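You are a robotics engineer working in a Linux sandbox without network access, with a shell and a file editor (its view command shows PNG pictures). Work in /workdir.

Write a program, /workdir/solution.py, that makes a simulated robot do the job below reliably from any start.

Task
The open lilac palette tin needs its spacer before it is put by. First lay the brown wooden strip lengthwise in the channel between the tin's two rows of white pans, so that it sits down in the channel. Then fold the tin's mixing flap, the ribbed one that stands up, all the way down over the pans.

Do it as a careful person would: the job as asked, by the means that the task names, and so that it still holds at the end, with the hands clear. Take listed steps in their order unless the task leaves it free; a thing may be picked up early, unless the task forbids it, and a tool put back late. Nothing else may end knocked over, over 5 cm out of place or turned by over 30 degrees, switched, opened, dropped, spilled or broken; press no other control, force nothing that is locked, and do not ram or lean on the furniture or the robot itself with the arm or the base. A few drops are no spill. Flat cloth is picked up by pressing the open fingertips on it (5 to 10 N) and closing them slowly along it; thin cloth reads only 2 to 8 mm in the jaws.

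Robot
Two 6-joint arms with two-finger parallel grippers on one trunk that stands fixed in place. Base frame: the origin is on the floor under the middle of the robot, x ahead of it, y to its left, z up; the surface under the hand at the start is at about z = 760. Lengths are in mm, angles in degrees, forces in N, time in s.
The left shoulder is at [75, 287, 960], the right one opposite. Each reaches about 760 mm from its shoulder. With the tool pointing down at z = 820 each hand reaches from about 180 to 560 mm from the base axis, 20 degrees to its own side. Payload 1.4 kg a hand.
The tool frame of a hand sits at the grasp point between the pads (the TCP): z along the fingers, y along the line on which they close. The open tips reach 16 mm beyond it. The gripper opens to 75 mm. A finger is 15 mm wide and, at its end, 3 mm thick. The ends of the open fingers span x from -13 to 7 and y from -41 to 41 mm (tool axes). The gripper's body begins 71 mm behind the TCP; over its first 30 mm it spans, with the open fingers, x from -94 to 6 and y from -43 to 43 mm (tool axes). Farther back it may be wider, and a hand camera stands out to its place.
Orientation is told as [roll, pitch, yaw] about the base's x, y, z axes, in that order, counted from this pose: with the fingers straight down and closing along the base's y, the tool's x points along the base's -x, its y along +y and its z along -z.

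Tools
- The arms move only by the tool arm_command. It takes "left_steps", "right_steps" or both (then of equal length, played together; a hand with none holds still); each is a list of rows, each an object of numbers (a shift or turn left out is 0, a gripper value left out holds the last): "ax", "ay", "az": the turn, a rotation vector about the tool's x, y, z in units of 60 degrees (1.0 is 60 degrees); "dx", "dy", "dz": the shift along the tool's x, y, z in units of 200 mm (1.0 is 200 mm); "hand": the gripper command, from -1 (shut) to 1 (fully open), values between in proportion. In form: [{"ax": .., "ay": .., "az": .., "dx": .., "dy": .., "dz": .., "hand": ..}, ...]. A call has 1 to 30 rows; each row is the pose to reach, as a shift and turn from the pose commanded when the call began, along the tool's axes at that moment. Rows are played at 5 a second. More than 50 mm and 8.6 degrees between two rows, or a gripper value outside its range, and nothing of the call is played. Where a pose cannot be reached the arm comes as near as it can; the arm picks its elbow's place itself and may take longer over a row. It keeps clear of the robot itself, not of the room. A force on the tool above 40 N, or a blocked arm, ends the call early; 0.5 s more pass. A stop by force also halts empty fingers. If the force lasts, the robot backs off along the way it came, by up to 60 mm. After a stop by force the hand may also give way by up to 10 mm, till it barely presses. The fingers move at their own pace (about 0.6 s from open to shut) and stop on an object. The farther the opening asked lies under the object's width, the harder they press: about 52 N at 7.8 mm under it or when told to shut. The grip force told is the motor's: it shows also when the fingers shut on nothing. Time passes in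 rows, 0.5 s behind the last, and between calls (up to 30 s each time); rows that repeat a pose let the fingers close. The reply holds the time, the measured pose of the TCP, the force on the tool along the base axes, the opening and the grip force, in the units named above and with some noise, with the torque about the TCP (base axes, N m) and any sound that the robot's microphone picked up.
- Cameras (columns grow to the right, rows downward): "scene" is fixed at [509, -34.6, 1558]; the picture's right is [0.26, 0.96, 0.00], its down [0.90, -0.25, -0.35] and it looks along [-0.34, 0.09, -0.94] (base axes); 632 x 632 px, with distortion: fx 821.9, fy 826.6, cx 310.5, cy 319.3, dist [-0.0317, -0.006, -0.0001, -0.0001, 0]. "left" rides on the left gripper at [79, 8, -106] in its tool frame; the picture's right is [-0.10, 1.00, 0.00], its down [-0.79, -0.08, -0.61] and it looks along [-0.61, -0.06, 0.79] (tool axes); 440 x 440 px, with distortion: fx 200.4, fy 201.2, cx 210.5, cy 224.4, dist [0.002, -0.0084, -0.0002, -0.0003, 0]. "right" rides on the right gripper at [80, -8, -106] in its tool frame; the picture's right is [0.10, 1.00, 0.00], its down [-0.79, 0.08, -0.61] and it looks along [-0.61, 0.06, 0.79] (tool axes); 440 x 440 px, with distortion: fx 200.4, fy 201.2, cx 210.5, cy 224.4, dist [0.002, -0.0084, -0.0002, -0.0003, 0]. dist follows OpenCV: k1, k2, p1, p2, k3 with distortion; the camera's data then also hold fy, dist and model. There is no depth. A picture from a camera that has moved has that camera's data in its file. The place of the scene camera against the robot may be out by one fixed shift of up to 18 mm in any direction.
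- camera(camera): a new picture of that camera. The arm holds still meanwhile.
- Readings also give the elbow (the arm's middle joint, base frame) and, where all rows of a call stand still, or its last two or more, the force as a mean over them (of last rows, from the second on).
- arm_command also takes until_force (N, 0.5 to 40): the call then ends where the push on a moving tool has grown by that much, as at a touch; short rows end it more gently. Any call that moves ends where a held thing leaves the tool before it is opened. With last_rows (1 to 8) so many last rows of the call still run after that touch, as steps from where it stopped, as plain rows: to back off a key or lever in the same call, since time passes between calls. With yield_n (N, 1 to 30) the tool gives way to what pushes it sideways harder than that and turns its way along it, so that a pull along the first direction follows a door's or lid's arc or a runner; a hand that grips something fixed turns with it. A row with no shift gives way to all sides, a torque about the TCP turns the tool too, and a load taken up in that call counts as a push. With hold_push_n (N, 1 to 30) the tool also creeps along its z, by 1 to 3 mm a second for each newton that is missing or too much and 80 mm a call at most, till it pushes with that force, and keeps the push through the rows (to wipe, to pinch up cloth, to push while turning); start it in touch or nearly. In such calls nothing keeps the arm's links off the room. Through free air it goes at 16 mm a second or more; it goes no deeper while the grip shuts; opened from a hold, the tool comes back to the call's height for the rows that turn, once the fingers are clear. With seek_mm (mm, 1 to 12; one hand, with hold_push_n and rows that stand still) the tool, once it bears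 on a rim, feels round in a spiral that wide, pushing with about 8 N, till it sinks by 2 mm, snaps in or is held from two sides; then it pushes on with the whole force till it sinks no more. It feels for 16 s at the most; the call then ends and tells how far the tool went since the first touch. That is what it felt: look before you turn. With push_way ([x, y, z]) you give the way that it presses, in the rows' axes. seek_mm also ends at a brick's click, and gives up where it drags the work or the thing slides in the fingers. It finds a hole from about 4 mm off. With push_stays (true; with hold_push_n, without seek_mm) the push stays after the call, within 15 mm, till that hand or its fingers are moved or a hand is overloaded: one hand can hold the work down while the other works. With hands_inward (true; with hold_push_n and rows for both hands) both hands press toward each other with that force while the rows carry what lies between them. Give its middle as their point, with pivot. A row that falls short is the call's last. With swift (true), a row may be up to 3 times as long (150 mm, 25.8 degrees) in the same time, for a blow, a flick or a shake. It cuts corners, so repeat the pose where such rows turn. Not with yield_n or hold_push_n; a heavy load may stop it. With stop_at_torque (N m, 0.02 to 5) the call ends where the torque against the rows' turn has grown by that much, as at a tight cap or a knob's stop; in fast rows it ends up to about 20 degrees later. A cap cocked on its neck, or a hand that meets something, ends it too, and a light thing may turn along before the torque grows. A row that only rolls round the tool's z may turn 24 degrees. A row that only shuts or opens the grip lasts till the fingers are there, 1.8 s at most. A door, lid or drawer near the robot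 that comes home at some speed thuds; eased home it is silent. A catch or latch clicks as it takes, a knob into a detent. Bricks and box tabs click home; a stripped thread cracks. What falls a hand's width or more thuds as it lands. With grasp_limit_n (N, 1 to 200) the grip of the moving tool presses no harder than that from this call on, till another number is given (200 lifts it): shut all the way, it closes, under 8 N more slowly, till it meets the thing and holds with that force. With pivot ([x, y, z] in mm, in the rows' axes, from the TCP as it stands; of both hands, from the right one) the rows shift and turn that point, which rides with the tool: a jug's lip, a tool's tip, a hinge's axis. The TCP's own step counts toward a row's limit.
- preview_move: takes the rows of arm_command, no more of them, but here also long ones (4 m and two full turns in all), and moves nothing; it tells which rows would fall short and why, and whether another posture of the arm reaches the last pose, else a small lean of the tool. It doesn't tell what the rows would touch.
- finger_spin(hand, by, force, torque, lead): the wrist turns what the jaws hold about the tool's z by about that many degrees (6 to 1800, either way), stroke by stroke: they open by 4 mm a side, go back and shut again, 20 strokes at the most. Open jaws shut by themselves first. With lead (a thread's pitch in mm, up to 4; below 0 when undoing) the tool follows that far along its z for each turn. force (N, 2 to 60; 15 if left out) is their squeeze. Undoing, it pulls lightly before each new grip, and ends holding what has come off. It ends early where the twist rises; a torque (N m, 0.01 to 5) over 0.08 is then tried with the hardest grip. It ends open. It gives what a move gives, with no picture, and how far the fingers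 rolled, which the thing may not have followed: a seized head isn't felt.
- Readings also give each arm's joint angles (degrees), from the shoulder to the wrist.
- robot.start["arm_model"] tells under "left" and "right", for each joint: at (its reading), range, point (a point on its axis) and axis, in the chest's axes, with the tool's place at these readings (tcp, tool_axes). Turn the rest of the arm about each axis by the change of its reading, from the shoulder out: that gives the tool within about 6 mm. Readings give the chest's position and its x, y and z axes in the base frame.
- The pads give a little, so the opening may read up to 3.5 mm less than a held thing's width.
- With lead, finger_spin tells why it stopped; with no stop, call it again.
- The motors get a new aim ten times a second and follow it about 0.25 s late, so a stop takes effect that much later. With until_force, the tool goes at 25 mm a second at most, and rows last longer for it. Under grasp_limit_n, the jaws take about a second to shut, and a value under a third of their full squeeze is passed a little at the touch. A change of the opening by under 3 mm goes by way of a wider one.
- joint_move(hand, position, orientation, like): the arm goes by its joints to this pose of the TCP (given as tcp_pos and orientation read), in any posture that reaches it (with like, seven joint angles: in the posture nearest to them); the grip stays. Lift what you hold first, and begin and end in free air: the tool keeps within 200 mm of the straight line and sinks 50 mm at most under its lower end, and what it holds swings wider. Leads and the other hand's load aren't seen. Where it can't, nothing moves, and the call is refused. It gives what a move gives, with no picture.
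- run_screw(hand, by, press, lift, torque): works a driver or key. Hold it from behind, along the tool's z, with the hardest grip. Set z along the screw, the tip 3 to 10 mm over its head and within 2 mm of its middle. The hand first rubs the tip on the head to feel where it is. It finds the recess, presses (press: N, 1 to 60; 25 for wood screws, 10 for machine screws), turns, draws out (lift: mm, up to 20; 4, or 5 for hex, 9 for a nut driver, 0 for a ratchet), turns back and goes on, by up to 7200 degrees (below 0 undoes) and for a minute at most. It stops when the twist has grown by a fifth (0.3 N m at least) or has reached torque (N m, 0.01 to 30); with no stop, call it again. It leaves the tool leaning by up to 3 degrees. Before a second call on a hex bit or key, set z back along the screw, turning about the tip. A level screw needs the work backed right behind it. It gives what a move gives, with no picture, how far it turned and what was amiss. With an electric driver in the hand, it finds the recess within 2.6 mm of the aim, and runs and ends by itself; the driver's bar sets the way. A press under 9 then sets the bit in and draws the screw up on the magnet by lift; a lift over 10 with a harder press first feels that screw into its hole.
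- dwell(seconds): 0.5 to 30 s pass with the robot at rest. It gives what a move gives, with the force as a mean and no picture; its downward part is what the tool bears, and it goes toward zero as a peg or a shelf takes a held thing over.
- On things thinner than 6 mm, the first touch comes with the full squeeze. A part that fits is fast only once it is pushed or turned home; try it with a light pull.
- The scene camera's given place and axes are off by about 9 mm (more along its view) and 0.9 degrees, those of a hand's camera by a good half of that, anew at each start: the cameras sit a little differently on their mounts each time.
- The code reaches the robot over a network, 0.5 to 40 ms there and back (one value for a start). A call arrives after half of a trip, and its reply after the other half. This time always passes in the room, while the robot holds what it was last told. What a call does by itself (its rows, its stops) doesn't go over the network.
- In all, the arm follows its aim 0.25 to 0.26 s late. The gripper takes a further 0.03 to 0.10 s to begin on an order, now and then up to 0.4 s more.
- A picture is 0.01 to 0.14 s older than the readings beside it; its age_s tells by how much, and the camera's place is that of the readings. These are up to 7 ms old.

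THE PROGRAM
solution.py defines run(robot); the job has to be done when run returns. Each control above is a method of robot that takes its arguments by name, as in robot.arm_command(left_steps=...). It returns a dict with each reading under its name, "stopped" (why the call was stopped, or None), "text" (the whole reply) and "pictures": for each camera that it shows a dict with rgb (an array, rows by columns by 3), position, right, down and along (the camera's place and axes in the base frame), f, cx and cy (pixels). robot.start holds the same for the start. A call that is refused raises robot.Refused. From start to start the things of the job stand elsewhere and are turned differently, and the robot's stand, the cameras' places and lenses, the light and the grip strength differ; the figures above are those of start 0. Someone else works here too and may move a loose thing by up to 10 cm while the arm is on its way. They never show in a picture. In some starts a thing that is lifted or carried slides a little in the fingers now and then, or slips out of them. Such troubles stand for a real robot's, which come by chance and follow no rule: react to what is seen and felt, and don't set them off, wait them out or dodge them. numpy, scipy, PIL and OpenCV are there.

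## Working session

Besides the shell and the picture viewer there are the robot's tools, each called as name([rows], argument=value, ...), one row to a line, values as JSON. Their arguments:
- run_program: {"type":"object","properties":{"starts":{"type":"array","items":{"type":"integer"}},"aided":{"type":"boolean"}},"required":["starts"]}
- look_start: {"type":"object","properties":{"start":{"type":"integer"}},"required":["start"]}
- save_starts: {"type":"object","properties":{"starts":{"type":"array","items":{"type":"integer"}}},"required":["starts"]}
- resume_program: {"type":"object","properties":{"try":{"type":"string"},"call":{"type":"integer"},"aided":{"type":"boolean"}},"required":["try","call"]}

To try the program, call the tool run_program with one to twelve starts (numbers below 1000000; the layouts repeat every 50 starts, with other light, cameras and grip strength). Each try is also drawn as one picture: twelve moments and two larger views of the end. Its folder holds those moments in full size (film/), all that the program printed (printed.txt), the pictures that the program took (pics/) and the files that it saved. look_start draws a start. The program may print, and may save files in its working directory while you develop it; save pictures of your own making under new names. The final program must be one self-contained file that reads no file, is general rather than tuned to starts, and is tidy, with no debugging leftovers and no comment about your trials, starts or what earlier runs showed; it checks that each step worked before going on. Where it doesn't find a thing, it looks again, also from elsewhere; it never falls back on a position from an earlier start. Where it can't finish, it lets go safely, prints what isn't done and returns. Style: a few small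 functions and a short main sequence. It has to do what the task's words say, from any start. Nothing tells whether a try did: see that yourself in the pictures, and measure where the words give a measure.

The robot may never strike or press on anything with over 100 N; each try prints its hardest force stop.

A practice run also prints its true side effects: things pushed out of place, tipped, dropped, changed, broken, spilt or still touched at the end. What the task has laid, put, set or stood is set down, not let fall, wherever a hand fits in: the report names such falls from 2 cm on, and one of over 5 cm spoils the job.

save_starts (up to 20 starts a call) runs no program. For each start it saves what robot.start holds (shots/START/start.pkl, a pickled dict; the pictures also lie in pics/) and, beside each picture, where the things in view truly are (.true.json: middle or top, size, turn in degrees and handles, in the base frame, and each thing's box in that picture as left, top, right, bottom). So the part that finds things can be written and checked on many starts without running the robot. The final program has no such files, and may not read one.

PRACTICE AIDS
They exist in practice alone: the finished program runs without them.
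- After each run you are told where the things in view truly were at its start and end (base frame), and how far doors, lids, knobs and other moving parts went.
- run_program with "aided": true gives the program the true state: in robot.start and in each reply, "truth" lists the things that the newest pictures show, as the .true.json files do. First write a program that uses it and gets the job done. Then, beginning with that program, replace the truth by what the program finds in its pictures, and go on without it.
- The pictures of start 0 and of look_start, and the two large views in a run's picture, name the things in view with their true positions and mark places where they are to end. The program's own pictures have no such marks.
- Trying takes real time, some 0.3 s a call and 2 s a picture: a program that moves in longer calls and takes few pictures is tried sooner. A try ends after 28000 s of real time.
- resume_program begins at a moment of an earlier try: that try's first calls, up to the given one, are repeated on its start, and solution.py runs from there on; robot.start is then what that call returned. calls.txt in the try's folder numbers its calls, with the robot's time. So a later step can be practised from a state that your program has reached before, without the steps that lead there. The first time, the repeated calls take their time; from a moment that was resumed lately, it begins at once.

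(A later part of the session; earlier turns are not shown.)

```bash
cd /workdir && cat build.sh && wc -l src/* && cat src/a_head.py src/c_hand.py
```

```text
cat src/[a-d]_*.py $1 src/z_debug.py > solution.py; python3 -c "import ast;ast.parse(open('solution.py').read())"; python3 -m pyflakes solution.py 2>/dev/null | head
  109 src/a_head.py
  195 src/b_vision.py
  192 src/c_hand.py
  472 src/d_job.py
   58 src/z_debug.py
 1026 total
"""Lay the wooden strip in the palette tin's channel, then fold the mixing flap down.

Lengths are in mm, angles in degrees, and a pose is a 4 x 4 matrix in the base frame.
Tin frame:   origin over the channel's middle, level with the pans' rims; x across the
             channel towards the open lid, y along the channel, z up.
Strip frame: origin in its middle; x along it, y across its broad face, z through it.
Hand frame:  origin between the fingertips' lowest corners; x level towards the hand's
             camera, y along the closing line, z up. The tool leans in it about y.
"""
import itertools

import cv2
import numpy as np
from scipy.ndimage import gaussian_filter1d, map_coordinates
from scipy.optimize import least_squares
from scipy.sparse.csgraph import dijkstra
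from scipy.spatial.transform import Rotation

TABLE_Z = 760.0
TIN_HEIGHT = 15.0
TIN_EXTENT = np.array([(-34.0, -63.0), (108.0, 63.0)])
STRIP = np.array([108.0, 15.0, 10.0])
PAN_PITCH = 16.67
HINGE = np.array([-34.0, 0.0, 1.0])
FLAP_LENGTH = 66.0
FLAP_OPEN = 100.0

TOOL_DOWN = np.diag([-1.0, 1.0, -1.0])
FINGERTIP = np.array([5.3, 0.0, 15.8])
CAMERA = np.array([79.0, 0.0, -106.0])
TRUNK_X = 198.0
LEAN = 26.0
GRIP_OFFSET = 10.0
GRIP_DEPTH = 4.8
CHANNEL_AIM = 2.5
CARRY_Z = TABLE_Z + 39
TRAVEL_Z = TABLE_Z + 112
SHAKE = np.array([0.6, 1.0, 0.0, -1.4, 1.2, 1.2, 1.4])


# ---------------------------------------------------------------- geometry

def frame(at=(0, 0, 0), turn=(0, 0, 0)):
    """A pose from a position and either a rotation vector or a rotation matrix."""
    pose = np.eye(4)
    turn = np.array(turn, float)
    pose[:3, :3] = turn if turn.ndim == 2 else Rotation.from_rotvec(turn, degrees=True).as_matrix()
    pose[:3, 3] = at
    return pose


def turn_of(pose):
    return Rotation.from_matrix(pose[:3, :3]).as_rotvec(degrees=True)


def yaw_of(pose):
    return np.degrees(np.arctan2(pose[1, 0], pose[0, 0]))


def upright(pose):
    """The pose with its place and heading, but level."""
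    return frame(pose[:3, 3], (0, 0, yaw_of(pose)))


def unrolled(pose):
    """The pose with its place and x axis, but with its y axis level."""
    return upright(pose) @ frame(turn=(0, -np.degrees(np.arcsin(pose[2, 0])), 0))


def shifted(pose, by):
    return frame(by) @ pose


def at_height(pose, z):
    return shifted(pose, (0, 0, z - pose[2, 3]))


def between(a, b):
    return np.linalg.inv(a) @ b


def placed(pose, points):
    return np.asarray(points, float) @ pose[:3, :3].T + pose[:3, 3]


def corners(xs, ys, zs):
    return np.array(list(itertools.product(xs, ys, zs)), float)


def gap(a, b):
    """How far two poses lie apart, in mm and in degrees."""
    return np.linalg.norm(a[:3, 3] - b[:3, 3]), np.linalg.norm(turn_of(between(a, b)))


def blend(a, b, share):
    return shifted(a, (b[:3, 3] - a[:3, 3]) * share) @ frame(turn=turn_of(between(a, b)) * share)


def straight(poses, step, turn_step):
    """Evenly spaced poses on the straight lines from the first pose through the others."""
    path = []
    for a, b in zip(poses, poses[1:]):
        count = int(np.max(np.divide(gap(a, b), (step, turn_step)))) + 1
        path += [blend(a, b, (i + 1) / count) for i in range(count)]
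    return path


STRIP_CORNERS = corners(*np.c_[-STRIP / 2, STRIP / 2])
STRIP_ENDS = corners(STRIP[0] * np.array([0.5, -0.5]), [0], [-STRIP[2] / 2])

# ---------------------------------------------------------------- the hands

def tool_pose(tips, heading, lean=LEAN):
    """The tool's pose with the fingertips at a point, leaning towards its camera at this heading."""
    return frame(tips, (0, 0, heading)) @ frame(turn=(0, lean, 0)) @ frame(turn=(180, 0, 0)) @ frame(-FINGERTIP)


def hand_parts(opening):
    """Corners of the two fingers and of the gripper's body, in the tool frame."""
    fingers = [np.r_[corners((-5, 7), (opening / 2, opening / 2 + 3), (16,)),
                     corners((-80, 7), (opening / 2, opening / 2 + 26), (-54, -66))] * (1, s, 1) for s in (-1, 1)]
    return fingers + [corners((-94, 7), (-50, 50), (-64, -130))]


def finger_marks(opening):
    """Points on the fingers' outline as their camera sees it, in the tool frame."""
    outside = np.array([(8, 1.4, 11), (7.85, 5.95, -14), (8, 19.6, -47)]) + (0, opening / 2, 0)
    inside = np.array([(0, -1, 15), (-13.8, -1.2, 0), (-35, 0.2, -24)]) + (0, opening / 2, 0)
    rows = [((5.3, opening / 2 + 1, 16), (0, 1, 0), (0, 0, 1))] * 3
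    for line, out in ((outside, 1), (inside, -1)):
        rows += [(a + (b - a) * t, (b - a) / 30, (0, out, 0))
                 for a, b in zip(line, line[1:]) for t in np.arange(0.1, 1, 0.2)]
    return as_marks([(*np.multiply(row, (1, s, 1)), 'dark') for row in rows for s in (-1, 1)])


def find_mount(picture, told, opening):
    """The camera's true pose on the tool, from where it sees the fingers."""
    view, marks = View(picture, told), finger_marks(opening)
    shifts = corners(*[np.arange(-16, 16.1, 2)] * 3)[:, None]
    outside, inside = (sample(view.light, view.pixels(marks[0] + s * marks[2] + shifts)) for s in (1.5, -1.5))
    guess = frame(shifts[np.clip(outside - inside, -0.3, 0.3).mean(axis=1).argmax(), 0])
    tool, _ = fit_pose([view], guess, lambda *_: marks, np.array([5, 5, 5, 0.4, 0.4, 0.4]), (5, 3, 2, 1.5))
    return between(tool, told)


class Hand:
    """One arm, steered in poses that are corrected by what its camera has shown."""

    def __init__(self, robot, side):
        self.robot, self.side = robot, side
        self.model = {key: np.array(value) for key, value in robot.start['arm_model'][side].items()}
        self.chest = frame(robot.start['chest position'], np.transpose(robot.start['chest axes']))
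        self.stance = tool_pose((GRIP_OFFSET, 0, 0), 0) if side == 'right' else tool_pose((-12, 0, 0), 0, 7)
        self.sag = np.zeros(3)
        self.shut = False
        self.felt_over_seen = 1.5
        self.read(robot.start)
        self.aim = self.told
        picture = robot.start['pictures'][side]
        self.mount = find_mount(picture, between(self.told, camera_pose(picture)), self.opening)

    def read(self, reply):
        turn = Rotation.from_euler('xyz', reply[self.side + '_orientation'], degrees=True).as_matrix()
        self.told = frame(reply[self.side + '_tcp_pos'], turn @ TOOL_DOWN)
        self.joints = np.array(reply[self.side + '_joint angles'])
        self.opening = reply[self.side + '_grip_width']
        self.push = reply[self.side + '_force'][2]

    def bearing(self, pose):
        """The axes of the arm's upright plane when the tool is at this pose."""
        x, y, _ = pose[:3, 3] - placed(self.chest, self.model['point'][0])
        return Rotation.from_euler('z', np.arctan2(y, x)).as_matrix()

    def sagged(self, pose, way=1):
        """A pose of the motors as the tool truly takes it, or with way -1 the reverse."""
        return frame(pose[:3, 3], way * self.bearing(pose) @ self.sag) @ frame(turn=pose[:3, :3])

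    @property
    def pose(self):
        return self.sagged(self.told)

    @property
    def tips(self):
        return placed(self.pose, FINGERTIP)

    @property
    def holding(self):
        return self.shut and self.opening > 5

    def astride(self, strip, z):
        """The tool's pose for gripping the strip, its camera over the +x end, the fingertips at height z."""
        pose = unrolled(strip) @ self.stance
        return shifted(pose, (0, 0, z - placed(pose, FINGERTIP)[2]))

    def level_by(self, seen):
        """Learn the arm's sag from a level thing's seeming tilt; returns the thing's corrected pose."""
        in_tool = between(self.pose, seen)
        self.sag = self.sag + self.bearing(self.pose).T @ np.degrees(np.cross(seen[:3, 2], (0, 0, 1)))
        return self.pose @ in_tool

    def tool_at(self, joints):
        """The tool's pose at these joint angles, and how it shifts and turns with each of them."""
        pose, axes, points = self.chest, [], []
        for angle, axis, point in zip(joints - self.model['at'], self.model['axis'], self.model['point']):
            axes.append(pose[:3, :3] @ axis)
            points.append(placed(pose, point))
            pose = pose @ frame(point, angle * axis) @ frame(-point)
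        pose = pose @ frame(self.model['tcp'], self.model['tool_axes'].T)
        return pose, np.c_[np.radians(np.cross(axes, pose[:3, 3] - points)), axes].T

    def near_trunk(self, pose):
        x, _, z = placed(self.sagged(pose, -1), CAMERA)
        return x < TRUNK_X and z < TABLE_Z + 140

    def joints_for(self, pose):
        """The joint angles for a pose, or None if it is near the trunk or the end of the arm's reach."""
        goal, (low, high) = self.sagged(pose, -1), self.model['range'].T
        joints = np.array([0, 30, 0, 80, 60, 90, 0.0])
        for _ in range(25):
            now, slopes = self.tool_at(joints)
            miss = np.r_[goal[:3, 3] - now[:3, 3], turn_of(goal @ np.linalg.inv(now))]
            if np.abs(miss).max() < 0.5:
                roomy = np.all((np.minimum(joints - low, high - joints) > 4) | (low == high))
                return joints if roomy and joints[3] > 35 and not self.near_trunk(pose) else None
            change = np.linalg.lstsq(slopes, miss, rcond=1e-3)[0]
            joints = joints + change * min(1, 25 / np.abs(change).max())
            joints[6] = (joints[6] + 180) % 360 - 180
        return None

    def play(self, poses, opening=None):
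        """Run through poses at five a second; False if the arm was stopped or fell short."""
        for first in range(0, len(poses), 30):
            aims = [self.sagged(pose, -1) for pose in poses[first:first + 30]]
            steps = [np.r_[step[:3, 3] / 200, turn_of(step) / 60] for step in (between(self.aim, a) for a in aims)]
            rows = [dict(zip(('dx', 'dy', 'dz', 'ax', 'ay', 'az'), step.tolist())) for step in steps]
            if opening is not None:
                rows = [dict(row, hand=opening / 37.5 - 1) for row in rows]
                self.shut = opening == 0
            reply = self.robot.arm_command(**{self.side + '_steps': rows})
            self.read(reply)
            done = not reply['stopped'] and 'out of reach' not in reply['text']
            self.aim = aims[-1] if done and np.all(np.less(gap(aims[-1], self.told), (45, 9))) else self.told
            if not done:
                return False
        return True

    def reaches(self, *poses):
        return all(self.joints_for(pose) is not None for pose in poses)

    def reachable(self, pose):
        """The pose, drawn towards the shoulder if it is a little too far out."""
        nearer = (shifted(pose, self.bearing(pose)[:, 0] * -back) for back in range(0, 61, 6))
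        return next((near for near in nearer if self.reaches(near)), pose)

    def move(self, *poses, opening=None, step=30.0):
        """Go through the poses on straight lines, step mm a row at the most."""
        return self.play(straight([self.sagged(self.aim), *map(self.reachable, poses)], step, 6.0), opening)

    def shaken(self, poses, sizes):
        """The poses with a shake of all joints added, which keeps their friction from sticking."""
        here = self.tool_at(self.joints)[0]
        return [pose @ between(here, self.tool_at(self.joints + (-1) ** i * size * SHAKE)[0])
                for i, (pose, size) in enumerate(zip(poses, sizes))]

    def settle(self, pose, within=2.5):
        """Come to the pose with a fading shake, until the height is right within so many mm."""
        sizes = np.r_[np.linspace(1.5, 0.2, 22), 0]
        for k in range(6):
            way_there = straight([self.sagged(self.aim), pose], 12.0, 4.0)
            if not self.play(way_there + self.shaken([pose] * len(sizes), sizes)) and k > 0:
                return False
            miss = abs(self.told[2, 3] - pose[2, 3])
            self.aim = blend(self.aim, self.told, 0.5 if miss < 4 else 0.85)
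            if miss < within:
                break
        if k: print('SETTLED', k + 1, miss)
        return True

    def glide(self, pose):
        """Go slowly to the pose with a light shake, so that the tool does not trail."""
        path = [blend(self.sagged(self.aim), pose, (i + 1) / 14) for i in range(14)]
        return self.play(self.shaken(path, [0.7] * len(path)) + [pose])

    def grip(self, opening):
        self.play([self.sagged(self.aim)] * 2, opening)

    def touch_down(self, most):
        """Sink in small steps until the fingertips rest on something; False if they never do."""
        for _ in range(int(most / 4)):
            height = self.told[2, 3]
            done = self.move(shifted(self.sagged(self.aim), (0, 0, -4)))
            sunk, lag = height - self.told[2, 3], self.told[2, 3] - self.aim[2, 3]
            if not done or (sunk < 0.8 and lag > 11) or (sunk < 1.5 and self.push > 12) or lag > 24:
                return True
        return False

    def look(self):
        view = View(self.robot.camera(camera=self.side)['pictures'][self.side], self.pose @ self.mount)
        for part in hand_parts(self.opening):
            view.hide(placed(self.pose, part))
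        return view
```

```bash
cd /workdir && cat src/d_job.py
```

```text
# ---------------------------------------------------------------- getting about

class Stuck(Exception):
    """The job cannot be taken further."""


def rise(hand, z=TRAVEL_Z):
    """Lift the fingertips straight up to this height."""
    goal = hand.pose
    for slack in (4, 7, 7):
        if hand.tips[2] < z - slack:
            goal = shifted(goal, (0, 0, z - hand.tips[2]))
            hand.move(goal, step=20)


def park(hand):
    """Lift the hand over everything on the table and bring it to its own side."""
    side = 1 if hand.side == 'left' else -1
    rest = tool_pose((300, 370 * side, TABLE_Z + 175), 180 - 30 * side, 10)
    if gap(hand.pose, rest)[0] > 25:
        rise(hand)
        hand.move(rest)


def flap_pose(angle):
    """The flap in the tin frame: x from its hinge to its edge, z out of its ribbed side."""
    return frame(HINGE, (0, -angle, 0))


def flap_gap(poses, tin, opening, stance=None):
    """How near the hand, its camera and a strip held in this stance come to the flap along this path."""
    parts = hand_parts(opening) + [corners((7, 105), (-32, 32), (-85, -135))]
    if stance is not None:
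        parts.append(placed(np.linalg.inv(stance), STRIP_CORNERS))
    cloud = np.concatenate([np.linspace(a, b, 7) for part in parts for a, b in itertools.combinations(part, 2)])
    middle = tin @ flap_pose(FLAP_OPEN) @ frame((FLAP_LENGTH / 2, 0, 0))
    outside = [np.abs(placed(between(middle, pose), cloud)) - (FLAP_LENGTH / 2, 62, 2)
               for pose in [poses[0]] + straight(poses, 10, 4)]
    return np.linalg.norm(np.maximum(outside, 0), axis=-1).min()


def off_tin(point, tin):
    """The level way from the tin's outline out to a point; zero for a point over the tin."""
    local = placed(np.linalg.inv(tin), point)[:2]
    return tin[:3, :2] @ (local - np.clip(local, *TIN_EXTENT))


def route(hand, start, goal, tin):
    """The shortest low path that carries the strip round the flap from one tool pose to another."""
    spots = [placed(tin, (x, y, CARRY_Z - tin[2, 3])) for x, y in ((-135, 175), (-125, 20), (-115, -150), (0, -150))]
    poses = [start, goal] + [shifted(end, spot - placed(end, FINGERTIP)) for spot in spots for end in (start, goal)]
    joints = [hand.joints_for(hand.reachable(at_height(start, TRAVEL_Z)))] + [hand.joints_for(pose) for pose in poses[1:]]
    costs = np.full((len(poses),) * 2, np.inf)
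    hemmed_in = flap_gap([start], tin, 15, hand.stance) < 20
    for i, j in itertools.combinations(range(len(poses)), 2):
        leg = [poses[i], poses[j]]
        if (joints[i] is not None and joints[j] is not None and abs(joints[i][6] - joints[j][6]) < 160
                and not any(map(hand.near_trunk, straight(leg, 30, 10)[1:]))
                and flap_gap(leg, tin, 15, hand.stance) > (2 if hemmed_in and i == 0 else 20)):
            costs[i, j] = sum(gap(*leg)) + 10
    lengths, before = dijkstra(costs, directed=False, indices=0, return_predecessors=True)
    if np.isinf(lengths[1]):
        return None
    chain = [1]
    while before[chain[0]] > 0:
        chain.insert(0, before[chain[0]])
    return [poses[i] for i in chain]


# ---------------------------------------------------------------- finding things

def scene_view(robot):
    return View(robot.camera(camera='scene')['pictures']['scene'])


def lookouts(robot, hands):
    """Views of the table: the scene camera's first, then the hands' from several places."""
    for hand in hands:
        park(hand)
    yield scene_view(robot)
    for x, y, heading in ((400, 60, -130), (400, 200, -160), (330, -20, -100), (430, 330, 180)):
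        for hand, side in zip(hands, (1, -1)):
            hand.move(tool_pose((x, y * side, TABLE_Z + 160), -heading * side))
            view = hand.look()
            park(hand)
            yield view


def tin_in(view):
    """The tin's rough pose in this view, or None."""
    tin, share = fit_tin(view, spot_tin(view, range(-40, 41, 8)), rough=True)
    return at_height(upright(tin), TABLE_Z + TIN_HEIGHT) if share > 0.4 else None


def look_down(hand, tin):
    rise(hand)
    hand.move(tin @ tool_pose((-25, -55, 97), -90), opening=75)
    return hand.look()


def survey_tin(hand, tin):
    """Look at the tin from above; its pose as this hand sees it, or None if it is not near there."""
    view = look_down(hand, tin)
    tin, share = fit_tin(view, spot_tin(view, yaw_of(tin) + np.arange(-12, 13, 4)), rough=True)
    return upright(hand.level_by(tin)) if share > 0.6 else None


def find_tin(robot, hands):
    """The tin's pose for the right hand, and its rough pose as it was first seen."""
    for view in lookouts(robot, hands):
        rough = tin_in(view)
        if rough is not None:
            tin = survey_tin(hands[1], rough)
            if tin is not None:
                return tin, rough
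            park(hands[1])
    raise Stuck('the tin was not found')


def tin_moved(robot, rough):
    now = tin_in(scene_view(robot))
    print('MOVED', None if now is None else gap(now, rough))
    return now is not None and gap(now, rough)[0] > 12


def strip_in(view):
    """The strip's pose in this view, lying flat or on edge, or None."""
    for guess in spot_strip(view)[:3]:
        for roll in (0, 90):
            strip, share = fit_strip([view], guess @ frame(turn=(roll, 0, 0)))
            if share > 0.55:
                return strip
    return None


def find_strip(robot, hands):
    for view in lookouts(robot, hands):
        strip = strip_in(view)
        if strip is not None:
            return at_height(upright(strip), TABLE_Z + STRIP[2] / 2)
    raise Stuck('the strip was not found')


def covered(view, colour, tin, xs):
    """The share of these lines along the tin's pans that shows the colour."""
    points = placed(tin, corners(xs, np.arange(-45, 46, 3), [2]))
    return sample(colour.astype(float), view.pixels(points)).mean()


# ---------------------------------------------------------------- handling the strip

def press_pose(strip, z, turn, roll):
    """The pose of shut fingers that come down on the strip's middle, turned and rolled aside."""
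    up = z - strip[2, 3]
    aside = roll / 8 - np.tan(np.radians(roll)) * max(up - 20, 0)
    return upright(strip) @ frame(turn=(0, 0, turn)) @ frame((0, aside, up), (roll, 0, 0)) @ tool_pose((0, 0, 0), 0)


def carry_goal(hand, tin):
    """The left hand takes the strip to the front of the flap, the right hand to the channel's end."""
    x, y, yaw = (-130, 20, 90) if hand.side == 'left' else (0, -142, -90)
    return hand.astride(tin @ frame((x, y, 0), (0, 0, yaw)), CARRY_Z)


def both_ways(strip):
    return [strip, strip @ frame(turn=(0, 0, 180))]


def choose_grip(hands, strip, tin, failed=()):
    """A hand that can take the strip and carry it on, and the strip's pose turned to suit it; or None."""
    beside = [np.linalg.norm(off_tin(placed(strip, (0, y, 0)), tin)) for y in (-20, 0, 20)]
    if beside[1] > 0 and min(beside) < 6:
        return None
    for hand in hands[::-1]:
        goal = carry_goal(hand, tin)
        for end in sorted(both_ways(strip), key=lambda end: gap(hand.astride(end, CARRY_Z), goal)[1]):
            column = [hand.astride(end, z) for z in (TRAVEL_Z, strip[2, 3])]
            if (not any(hand is other and max(gap(end, place)) < 15 for other, place in failed)
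                    and hand.reaches(*column) and flap_gap(column, tin, 30, hand.stance) > (14 if beside[1] > 0 else 2)
                    and route(hand, hand.astride(end, CARRY_Z), goal, tin)):
                return hand, end
    return None


def open_ways(hands, strip, tin, tried):
    """The slides that take the strip clear of the tin to where it can be gripped, best first."""
    room = lambda way: min(np.linalg.norm(off_tin(point + way, tin))
                           for point in placed(strip, corners(range(-54, 55, 18), [0], [0])))
    ways = [length * frame(turn=(0, 0, yaw))[:3, 0] for length in (60, 100, 140) for yaw in range(0, 360, 30)]
    for way in sorted(ways, key=lambda way: np.linalg.norm(way) - 2 * min(room(way), 80)):
        if any(gap(strip, place)[0] < 20 and way @ old > 0.8 * np.linalg.norm(way) * np.linalg.norm(old)
               for place, old in tried):
            continue
        if (min(room(way * share) for share in (0.2, 0.4, 0.7, 1)) > min(room(0), 25) - 1
                and all(choose_grip(hands, shifted(strip, way * share), tin) for share in (0.8, 1))):
            yield way


def choose_drag(hands, strip, tin, tried):
    """How to slide the strip into the open: the hand, its turn and roll over the strip, and the way."""
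    best, choice = 0, None
    for way in itertools.islice(open_ways(hands, strip, tin, tried), 6):
        for hand, turn, roll in itertools.product(hands, (0, 180, 90, -90), (0, -15, 15, -30, 30)):
            path = [press_pose(strip, z, turn, roll) for z in (TRAVEL_Z, strip[2, 3] + 20, strip[2, 3] + 5)]
            path.append(shifted(path[-1], way))
            if hand.reaches(*path):
                merit = min(flap_gap(path, tin, 3), 20) - abs(roll) / 10
                if merit > best:
                    best, choice = merit, (hand, turn, roll, way)
        if best > 12:
            break
    if choice is None:
        raise Stuck('no hand can get at the strip')
    print('DRAG', choice[0].side, *choice[1:], best)
    return choice


def approach(hand, strip, pose_over, opening, heights):
    """Bring the fingers down over the strip by sight; its exact pose, or None if it is not there."""
    hand.move(pose_over(strip, TRAVEL_Z), opening=opening)
    hand.move(pose_over(strip, TABLE_Z + 60))
    seen = strip_in(hand.look())
    if seen is None:
        return None
    seen = max(both_ways(seen), key=lambda end: end[:3, 0] @ strip[:3, 0])
    if np.any(np.greater(gap(upright(seen), strip), (45, 15))):
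        return None
    for above in heights:
        if not hand.settle(pose_over(seen, seen[2, 3] + above)):
            return None
        seen, share = fit_strip([hand.look()], seen)
        if share < 0.55:
            return None
    return unrolled(seen)


def drag(strip, hand, turn, roll, way):
    """Press the fingertips on the strip and slide it along this way."""
    pose_over = lambda seen, z: press_pose(seen, z, turn, roll)
    strip = approach(hand, strip, pose_over, 3, (34, 20))
    if strip is not None:
        hand.glide(pose_over(strip, strip[2, 3] + 8))
        if hand.touch_down(32):
            hand.move(shifted(hand.sagged(hand.aim), way * (1 + 12 / np.linalg.norm(way))), step=5)
    rise(hand)


def close_on(hand, strip, height):
    """Shut the fingers with their tips at this height; they open again if they catch more than the strip."""
    for _ in range(3):
        hand.settle(hand.astride(strip, height), within=0.9)
        hand.grip(0)
        print('PICK depth', GRIP_DEPTH - hand.tips[2] + height, 'width', hand.opening)
        if hand.opening > STRIP[1] + 0.5:
            height += 2
        elif hand.holding and hand.tips[2] < height + 2.5:
            return True
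        hand.grip(34)
        hand.aim = blend(hand.aim, hand.told, 0.5)
    return False


def pick(hand, strip):
    """Grip the strip by its upper half and lift it; its pose in the tool frame, or None."""
    strip = approach(hand, strip, hand.astride, 34, (22, 7))
    if strip is None:
        return None
    hand.move(hand.astride(strip, strip[2, 3] - 4))
    hand.touch_down(24)
    print('PICK', hand.side, 'touch - vision', hand.tips[2] - strip[2, 3] + 5)
    bottom = strip[2, 3] - STRIP[2] / 2
    if -1.5 < hand.tips[2] - bottom < 4.5:
        hand.felt_over_seen = hand.tips[2] - bottom
    if not close_on(hand, strip, bottom + hand.felt_over_seen + STRIP[2] - GRIP_DEPTH):
        return None
    held = between(hand.pose, strip)
    rise(hand, hand.tips[2] + 30)
    strip, share = fit_strip([hand.look()], hand.pose @ held, (5, 10, 1, 2, 3, 5))
    print('PICK held', placed(tool_pose((0, 0, 0), 0) @ np.linalg.inv(hand.pose), strip[:3, 3]))
    return between(hand.pose, strip) if hand.holding and hand.opening > 12 and share > 0.55 else None


def carry(hand, tin):
    """Take the held strip low over the table to this hand's goal; False if it does not get there."""
    rise(hand, CARRY_Z)
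    path = route(hand, hand.pose, carry_goal(hand, tin), tin)
    return path is not None and all(hand.holding and hand.move(pose) for pose in path) and hand.holding


def let_go(hand):
    """Set down what the hand holds, open it and lift it clear."""
    if hand.holding:
        hand.touch_down(60)
    if hand.shut:
        ease = max(hand.told[2, 3] - hand.aim[2, 3] - 6, 0)
        hand.move(shifted(hand.sagged(hand.aim), (0, 0, ease)))
        hand.grip(hand.opening + 8)
    rise(hand)


def sight(hand, tin, held):
    """The tin's pose and the held strip's pose in the tool frame from one picture, or None."""
    view = hand.look()
    strip, strip_share = fit_strip([view], hand.pose @ held, (5, 2, 0.3, 0.5, 2, 1))
    view.hide(placed(strip, STRIP_CORNERS))
    tin, tin_share = fit_tin(view, tin, rough=False)
    print('SIGHT', placed(between(tin, strip), STRIP_ENDS).ravel(), 'tips', placed(between(tin, hand.pose), FINGERTIP)[2])
    if min(strip_share, tin_share) < 0.6 or not hand.holding:
        return None
    return tin, between(hand.pose, strip)


def channel_pose(tin, held, x, z, roll, dip):
    """The tool's pose with the strip's underside at x and z, its lid-side edge and near end lowered."""
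    underside = tin @ frame((x, CHANNEL_AIM, z), (0, 0, -90)) @ frame(turn=(0, dip, 0)) @ frame(turn=(-roll, 0, 0))
    return underside @ frame((0, 0, STRIP[2] / 2)) @ np.linalg.inv(held)


def ends_of(hand, tin, held):
    """The ends of the held strip's underside in the tin frame, the near one first."""
    return placed(between(tin, hand.pose @ held), STRIP_ENDS)


def line_up(hand, seen, x, roll):
    """Hold the strip tilted just over the channel; what the last picture showed, or None."""
    for _ in range(4):
        hand.settle(channel_pose(*seen, x, 15, roll, 8))
        seen = sight(hand, *seen)
        if seen is None:
            break
        ends = ends_of(hand, *seen)
        if np.abs(ends[:, 0] - x).max() < 1 and abs(ends[:, 1].mean() - CHANNEL_AIM) < 2.5:
            break
    return seen


def dip_corner(hand, seen, x, roll):
    """Let the strip's lowest corner down between the walls; what the last picture showed, or None."""
    for _ in range(3):
        hand.glide(channel_pose(*seen, x, 1.5, roll, 8))
        seen = sight(hand, *seen)
        if seen is None:
            break
        across, _, height = ends_of(hand, *seen)[0]
        if height < (0 if across < -0.6 else -4.5):
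            break
        hand.aim = hand.told
    return seen


def slide_in(hand, seen, x, roll):
    """Slide the dipped corner against the lid-side wall, where the near end sinks in."""
    hand.glide(channel_pose(*seen, 4, -6, roll / 2, 6))
    return sight(hand, *seen)


def insert(hand, tin, held):
    """Lay the held strip in the channel, near end first, and open the fingers; False if it does not go in."""
    hand.move(hand.astride(tin @ frame(turn=(0, 0, -90)), max(CARRY_Z, tin[2, 3] + 24)))
    roll = next((r for r in range(12, 0, -1) if hand.reaches(channel_pose(tin, held, 0, 15, r, 8))), 0)
    print('ROLL', roll)
    seen = sight(hand, tin, held)
    for x in (-2.3, -3.2, -1.5, -2.3):
        for stage in (line_up, dip_corner, slide_in):
            print(stage.__name__[0].upper())
            seen = seen and stage(hand, seen, x, roll)
        if seen is None:
            return False
        if ends_of(hand, *seen)[0, 2] < -5:
            hand.glide(channel_pose(*seen, 0.5, -8.5, 0, 0.5))
            sight(hand, *seen)
            hand.grip(19)
            return True
        hand.glide(shifted(hand.pose, (0, 0, 12)))
    return False


def press_home(hand, tin):
    """Press on a strip that lies along the channel; the tin's pose as felt if it sits down in it, or None."""
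    view = hand.look()
    print('WOOD', covered(view, view.wood, tin, [0]))
    if covered(view, view.wood, tin, [0]) < 0.7:
        return None
    hand.move(tin @ tool_pose((-2, -GRIP_OFFSET, 60), -90), opening=5)
    hand.settle(tin @ tool_pose((-2, -GRIP_OFFSET, 20), -90))
    hand.touch_down(40)
    for rub in (-5, 10, -5, 0):
        seen, share = fit_tin(hand.look(), tin, rough=False)
        print('TOP', placed(np.linalg.inv(seen), hand.tips), 'less', 0.0, 'by survey', placed(np.linalg.inv(tin), hand.tips))
        if share > 0.7 and hand.tips[2] - seen[2, 3] < 5:
            return at_height(upright(seen), hand.tips[2])
        hand.glide(shifted(hand.sagged(hand.aim), tin[:3, :3] @ (rub, 0, -1.5)))
    return None


def bring(hand, tin, held):
    """Take the strip one stage on: to the other hand, onto its broad side, or into the channel."""
    if not carry(hand, tin) or hand.side == 'left':
        return
    if hand.opening < 12:
        tips = frame(hand.tips)
        hand.move(tips @ frame(turn=-46 * tin[:3, 1]) @ np.linalg.inv(tips) @ hand.pose)
    elif held is not None and not insert(hand, tin, held) and hand.holding:
        carry(hand, tin)


def fetch(robot, hands, tin, rough, failed, dragged):
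    """Look for the strip and make one move with it; failed grips and earlier drags are not repeated."""
    strip = tin @ between(rough, find_strip(robot, hands))
    grip = choose_grip(hands, strip, tin, failed)
    if grip is None:
        slide = choose_drag(hands, strip, tin, dragged)
        dragged.append((strip, slide[-1]))
        drag(strip, *slide)
        return
    hand, held = grip[0], pick(*grip)
    if not hand.holding:
        failed.append(grip)
    elif not tin_moved(robot, rough):
        bring(hand, tin, held)
    let_go(hand)


def lay_strip(robot, hands):
    """Get the strip seated in the channel; returns the tin's pose at the height where it was felt."""
    failed, dragged = [], []
    for _ in range(15):
        tin, rough = find_tin(robot, hands)
        felt = press_home(hands[1], tin)
        if felt is not None:
            return felt
        fetch(robot, hands, tin, rough, failed, dragged)
    raise Stuck('the strip would not go into the channel')


# ---------------------------------------------------------------- the flap

def fold_flap(hand, tin):
    """Push the flap over from behind, press it home and check that it lies on the pans."""
    behind = lambda angle, radius=50: tin @ tool_pose(placed(flap_pose(angle), (radius, -20, 7)), -90)
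    for start in (120, 150, 120):
        outside = behind(start, 76)
        rise(hand)
        hand.move(shifted(outside, (0, 0, TRAVEL_Z - placed(outside, FINGERTIP)[2])), opening=5)
        hand.move(outside, behind(start))
        hand.move(*[behind(angle) for angle in range(start, 0, -15)], step=5)
        hand.move(shifted(behind(0), (0, 0, -7)), step=1.5)
        hand.touch_down(24)
        height = placed(np.linalg.inv(tin), hand.tips)[2]
        view = look_down(hand, tin)
        print('FLAP', height, 'wood', covered(view, view.wood, tin, [0]), 'lilac', covered(view, view.lilac, tin, [-18, 0, 18]))
        if 0 < height < 4.8 and covered(view, view.wood, tin, [0]) < 0.1 and covered(view, view.lilac, tin, [-18, 0, 18]) > 0.5:
            return
        seen = survey_tin(hand, tin)
        tin = tin if seen is None else at_height(seen, tin[2, 3])
    raise Stuck('the flap would not go all the way down')


def run(robot):
    hands = Hand(robot, 'left'), Hand(robot, 'right')
    undone = 'the strip is not laid and the flap is not folded'
    try:
        tin = lay_strip(robot, hands)
        undone = 'the strip is laid, but the flap is not folded'
        fold_flap(hands[1], tin)
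        print('Done: the strip lies in the channel and the flap is down.')
    except (Stuck, robot.Refused) as reason:
        print(f'Not done: {undone} ({reason}).')
    for hand in hands:
        let_go(hand)
        park(hand)
```

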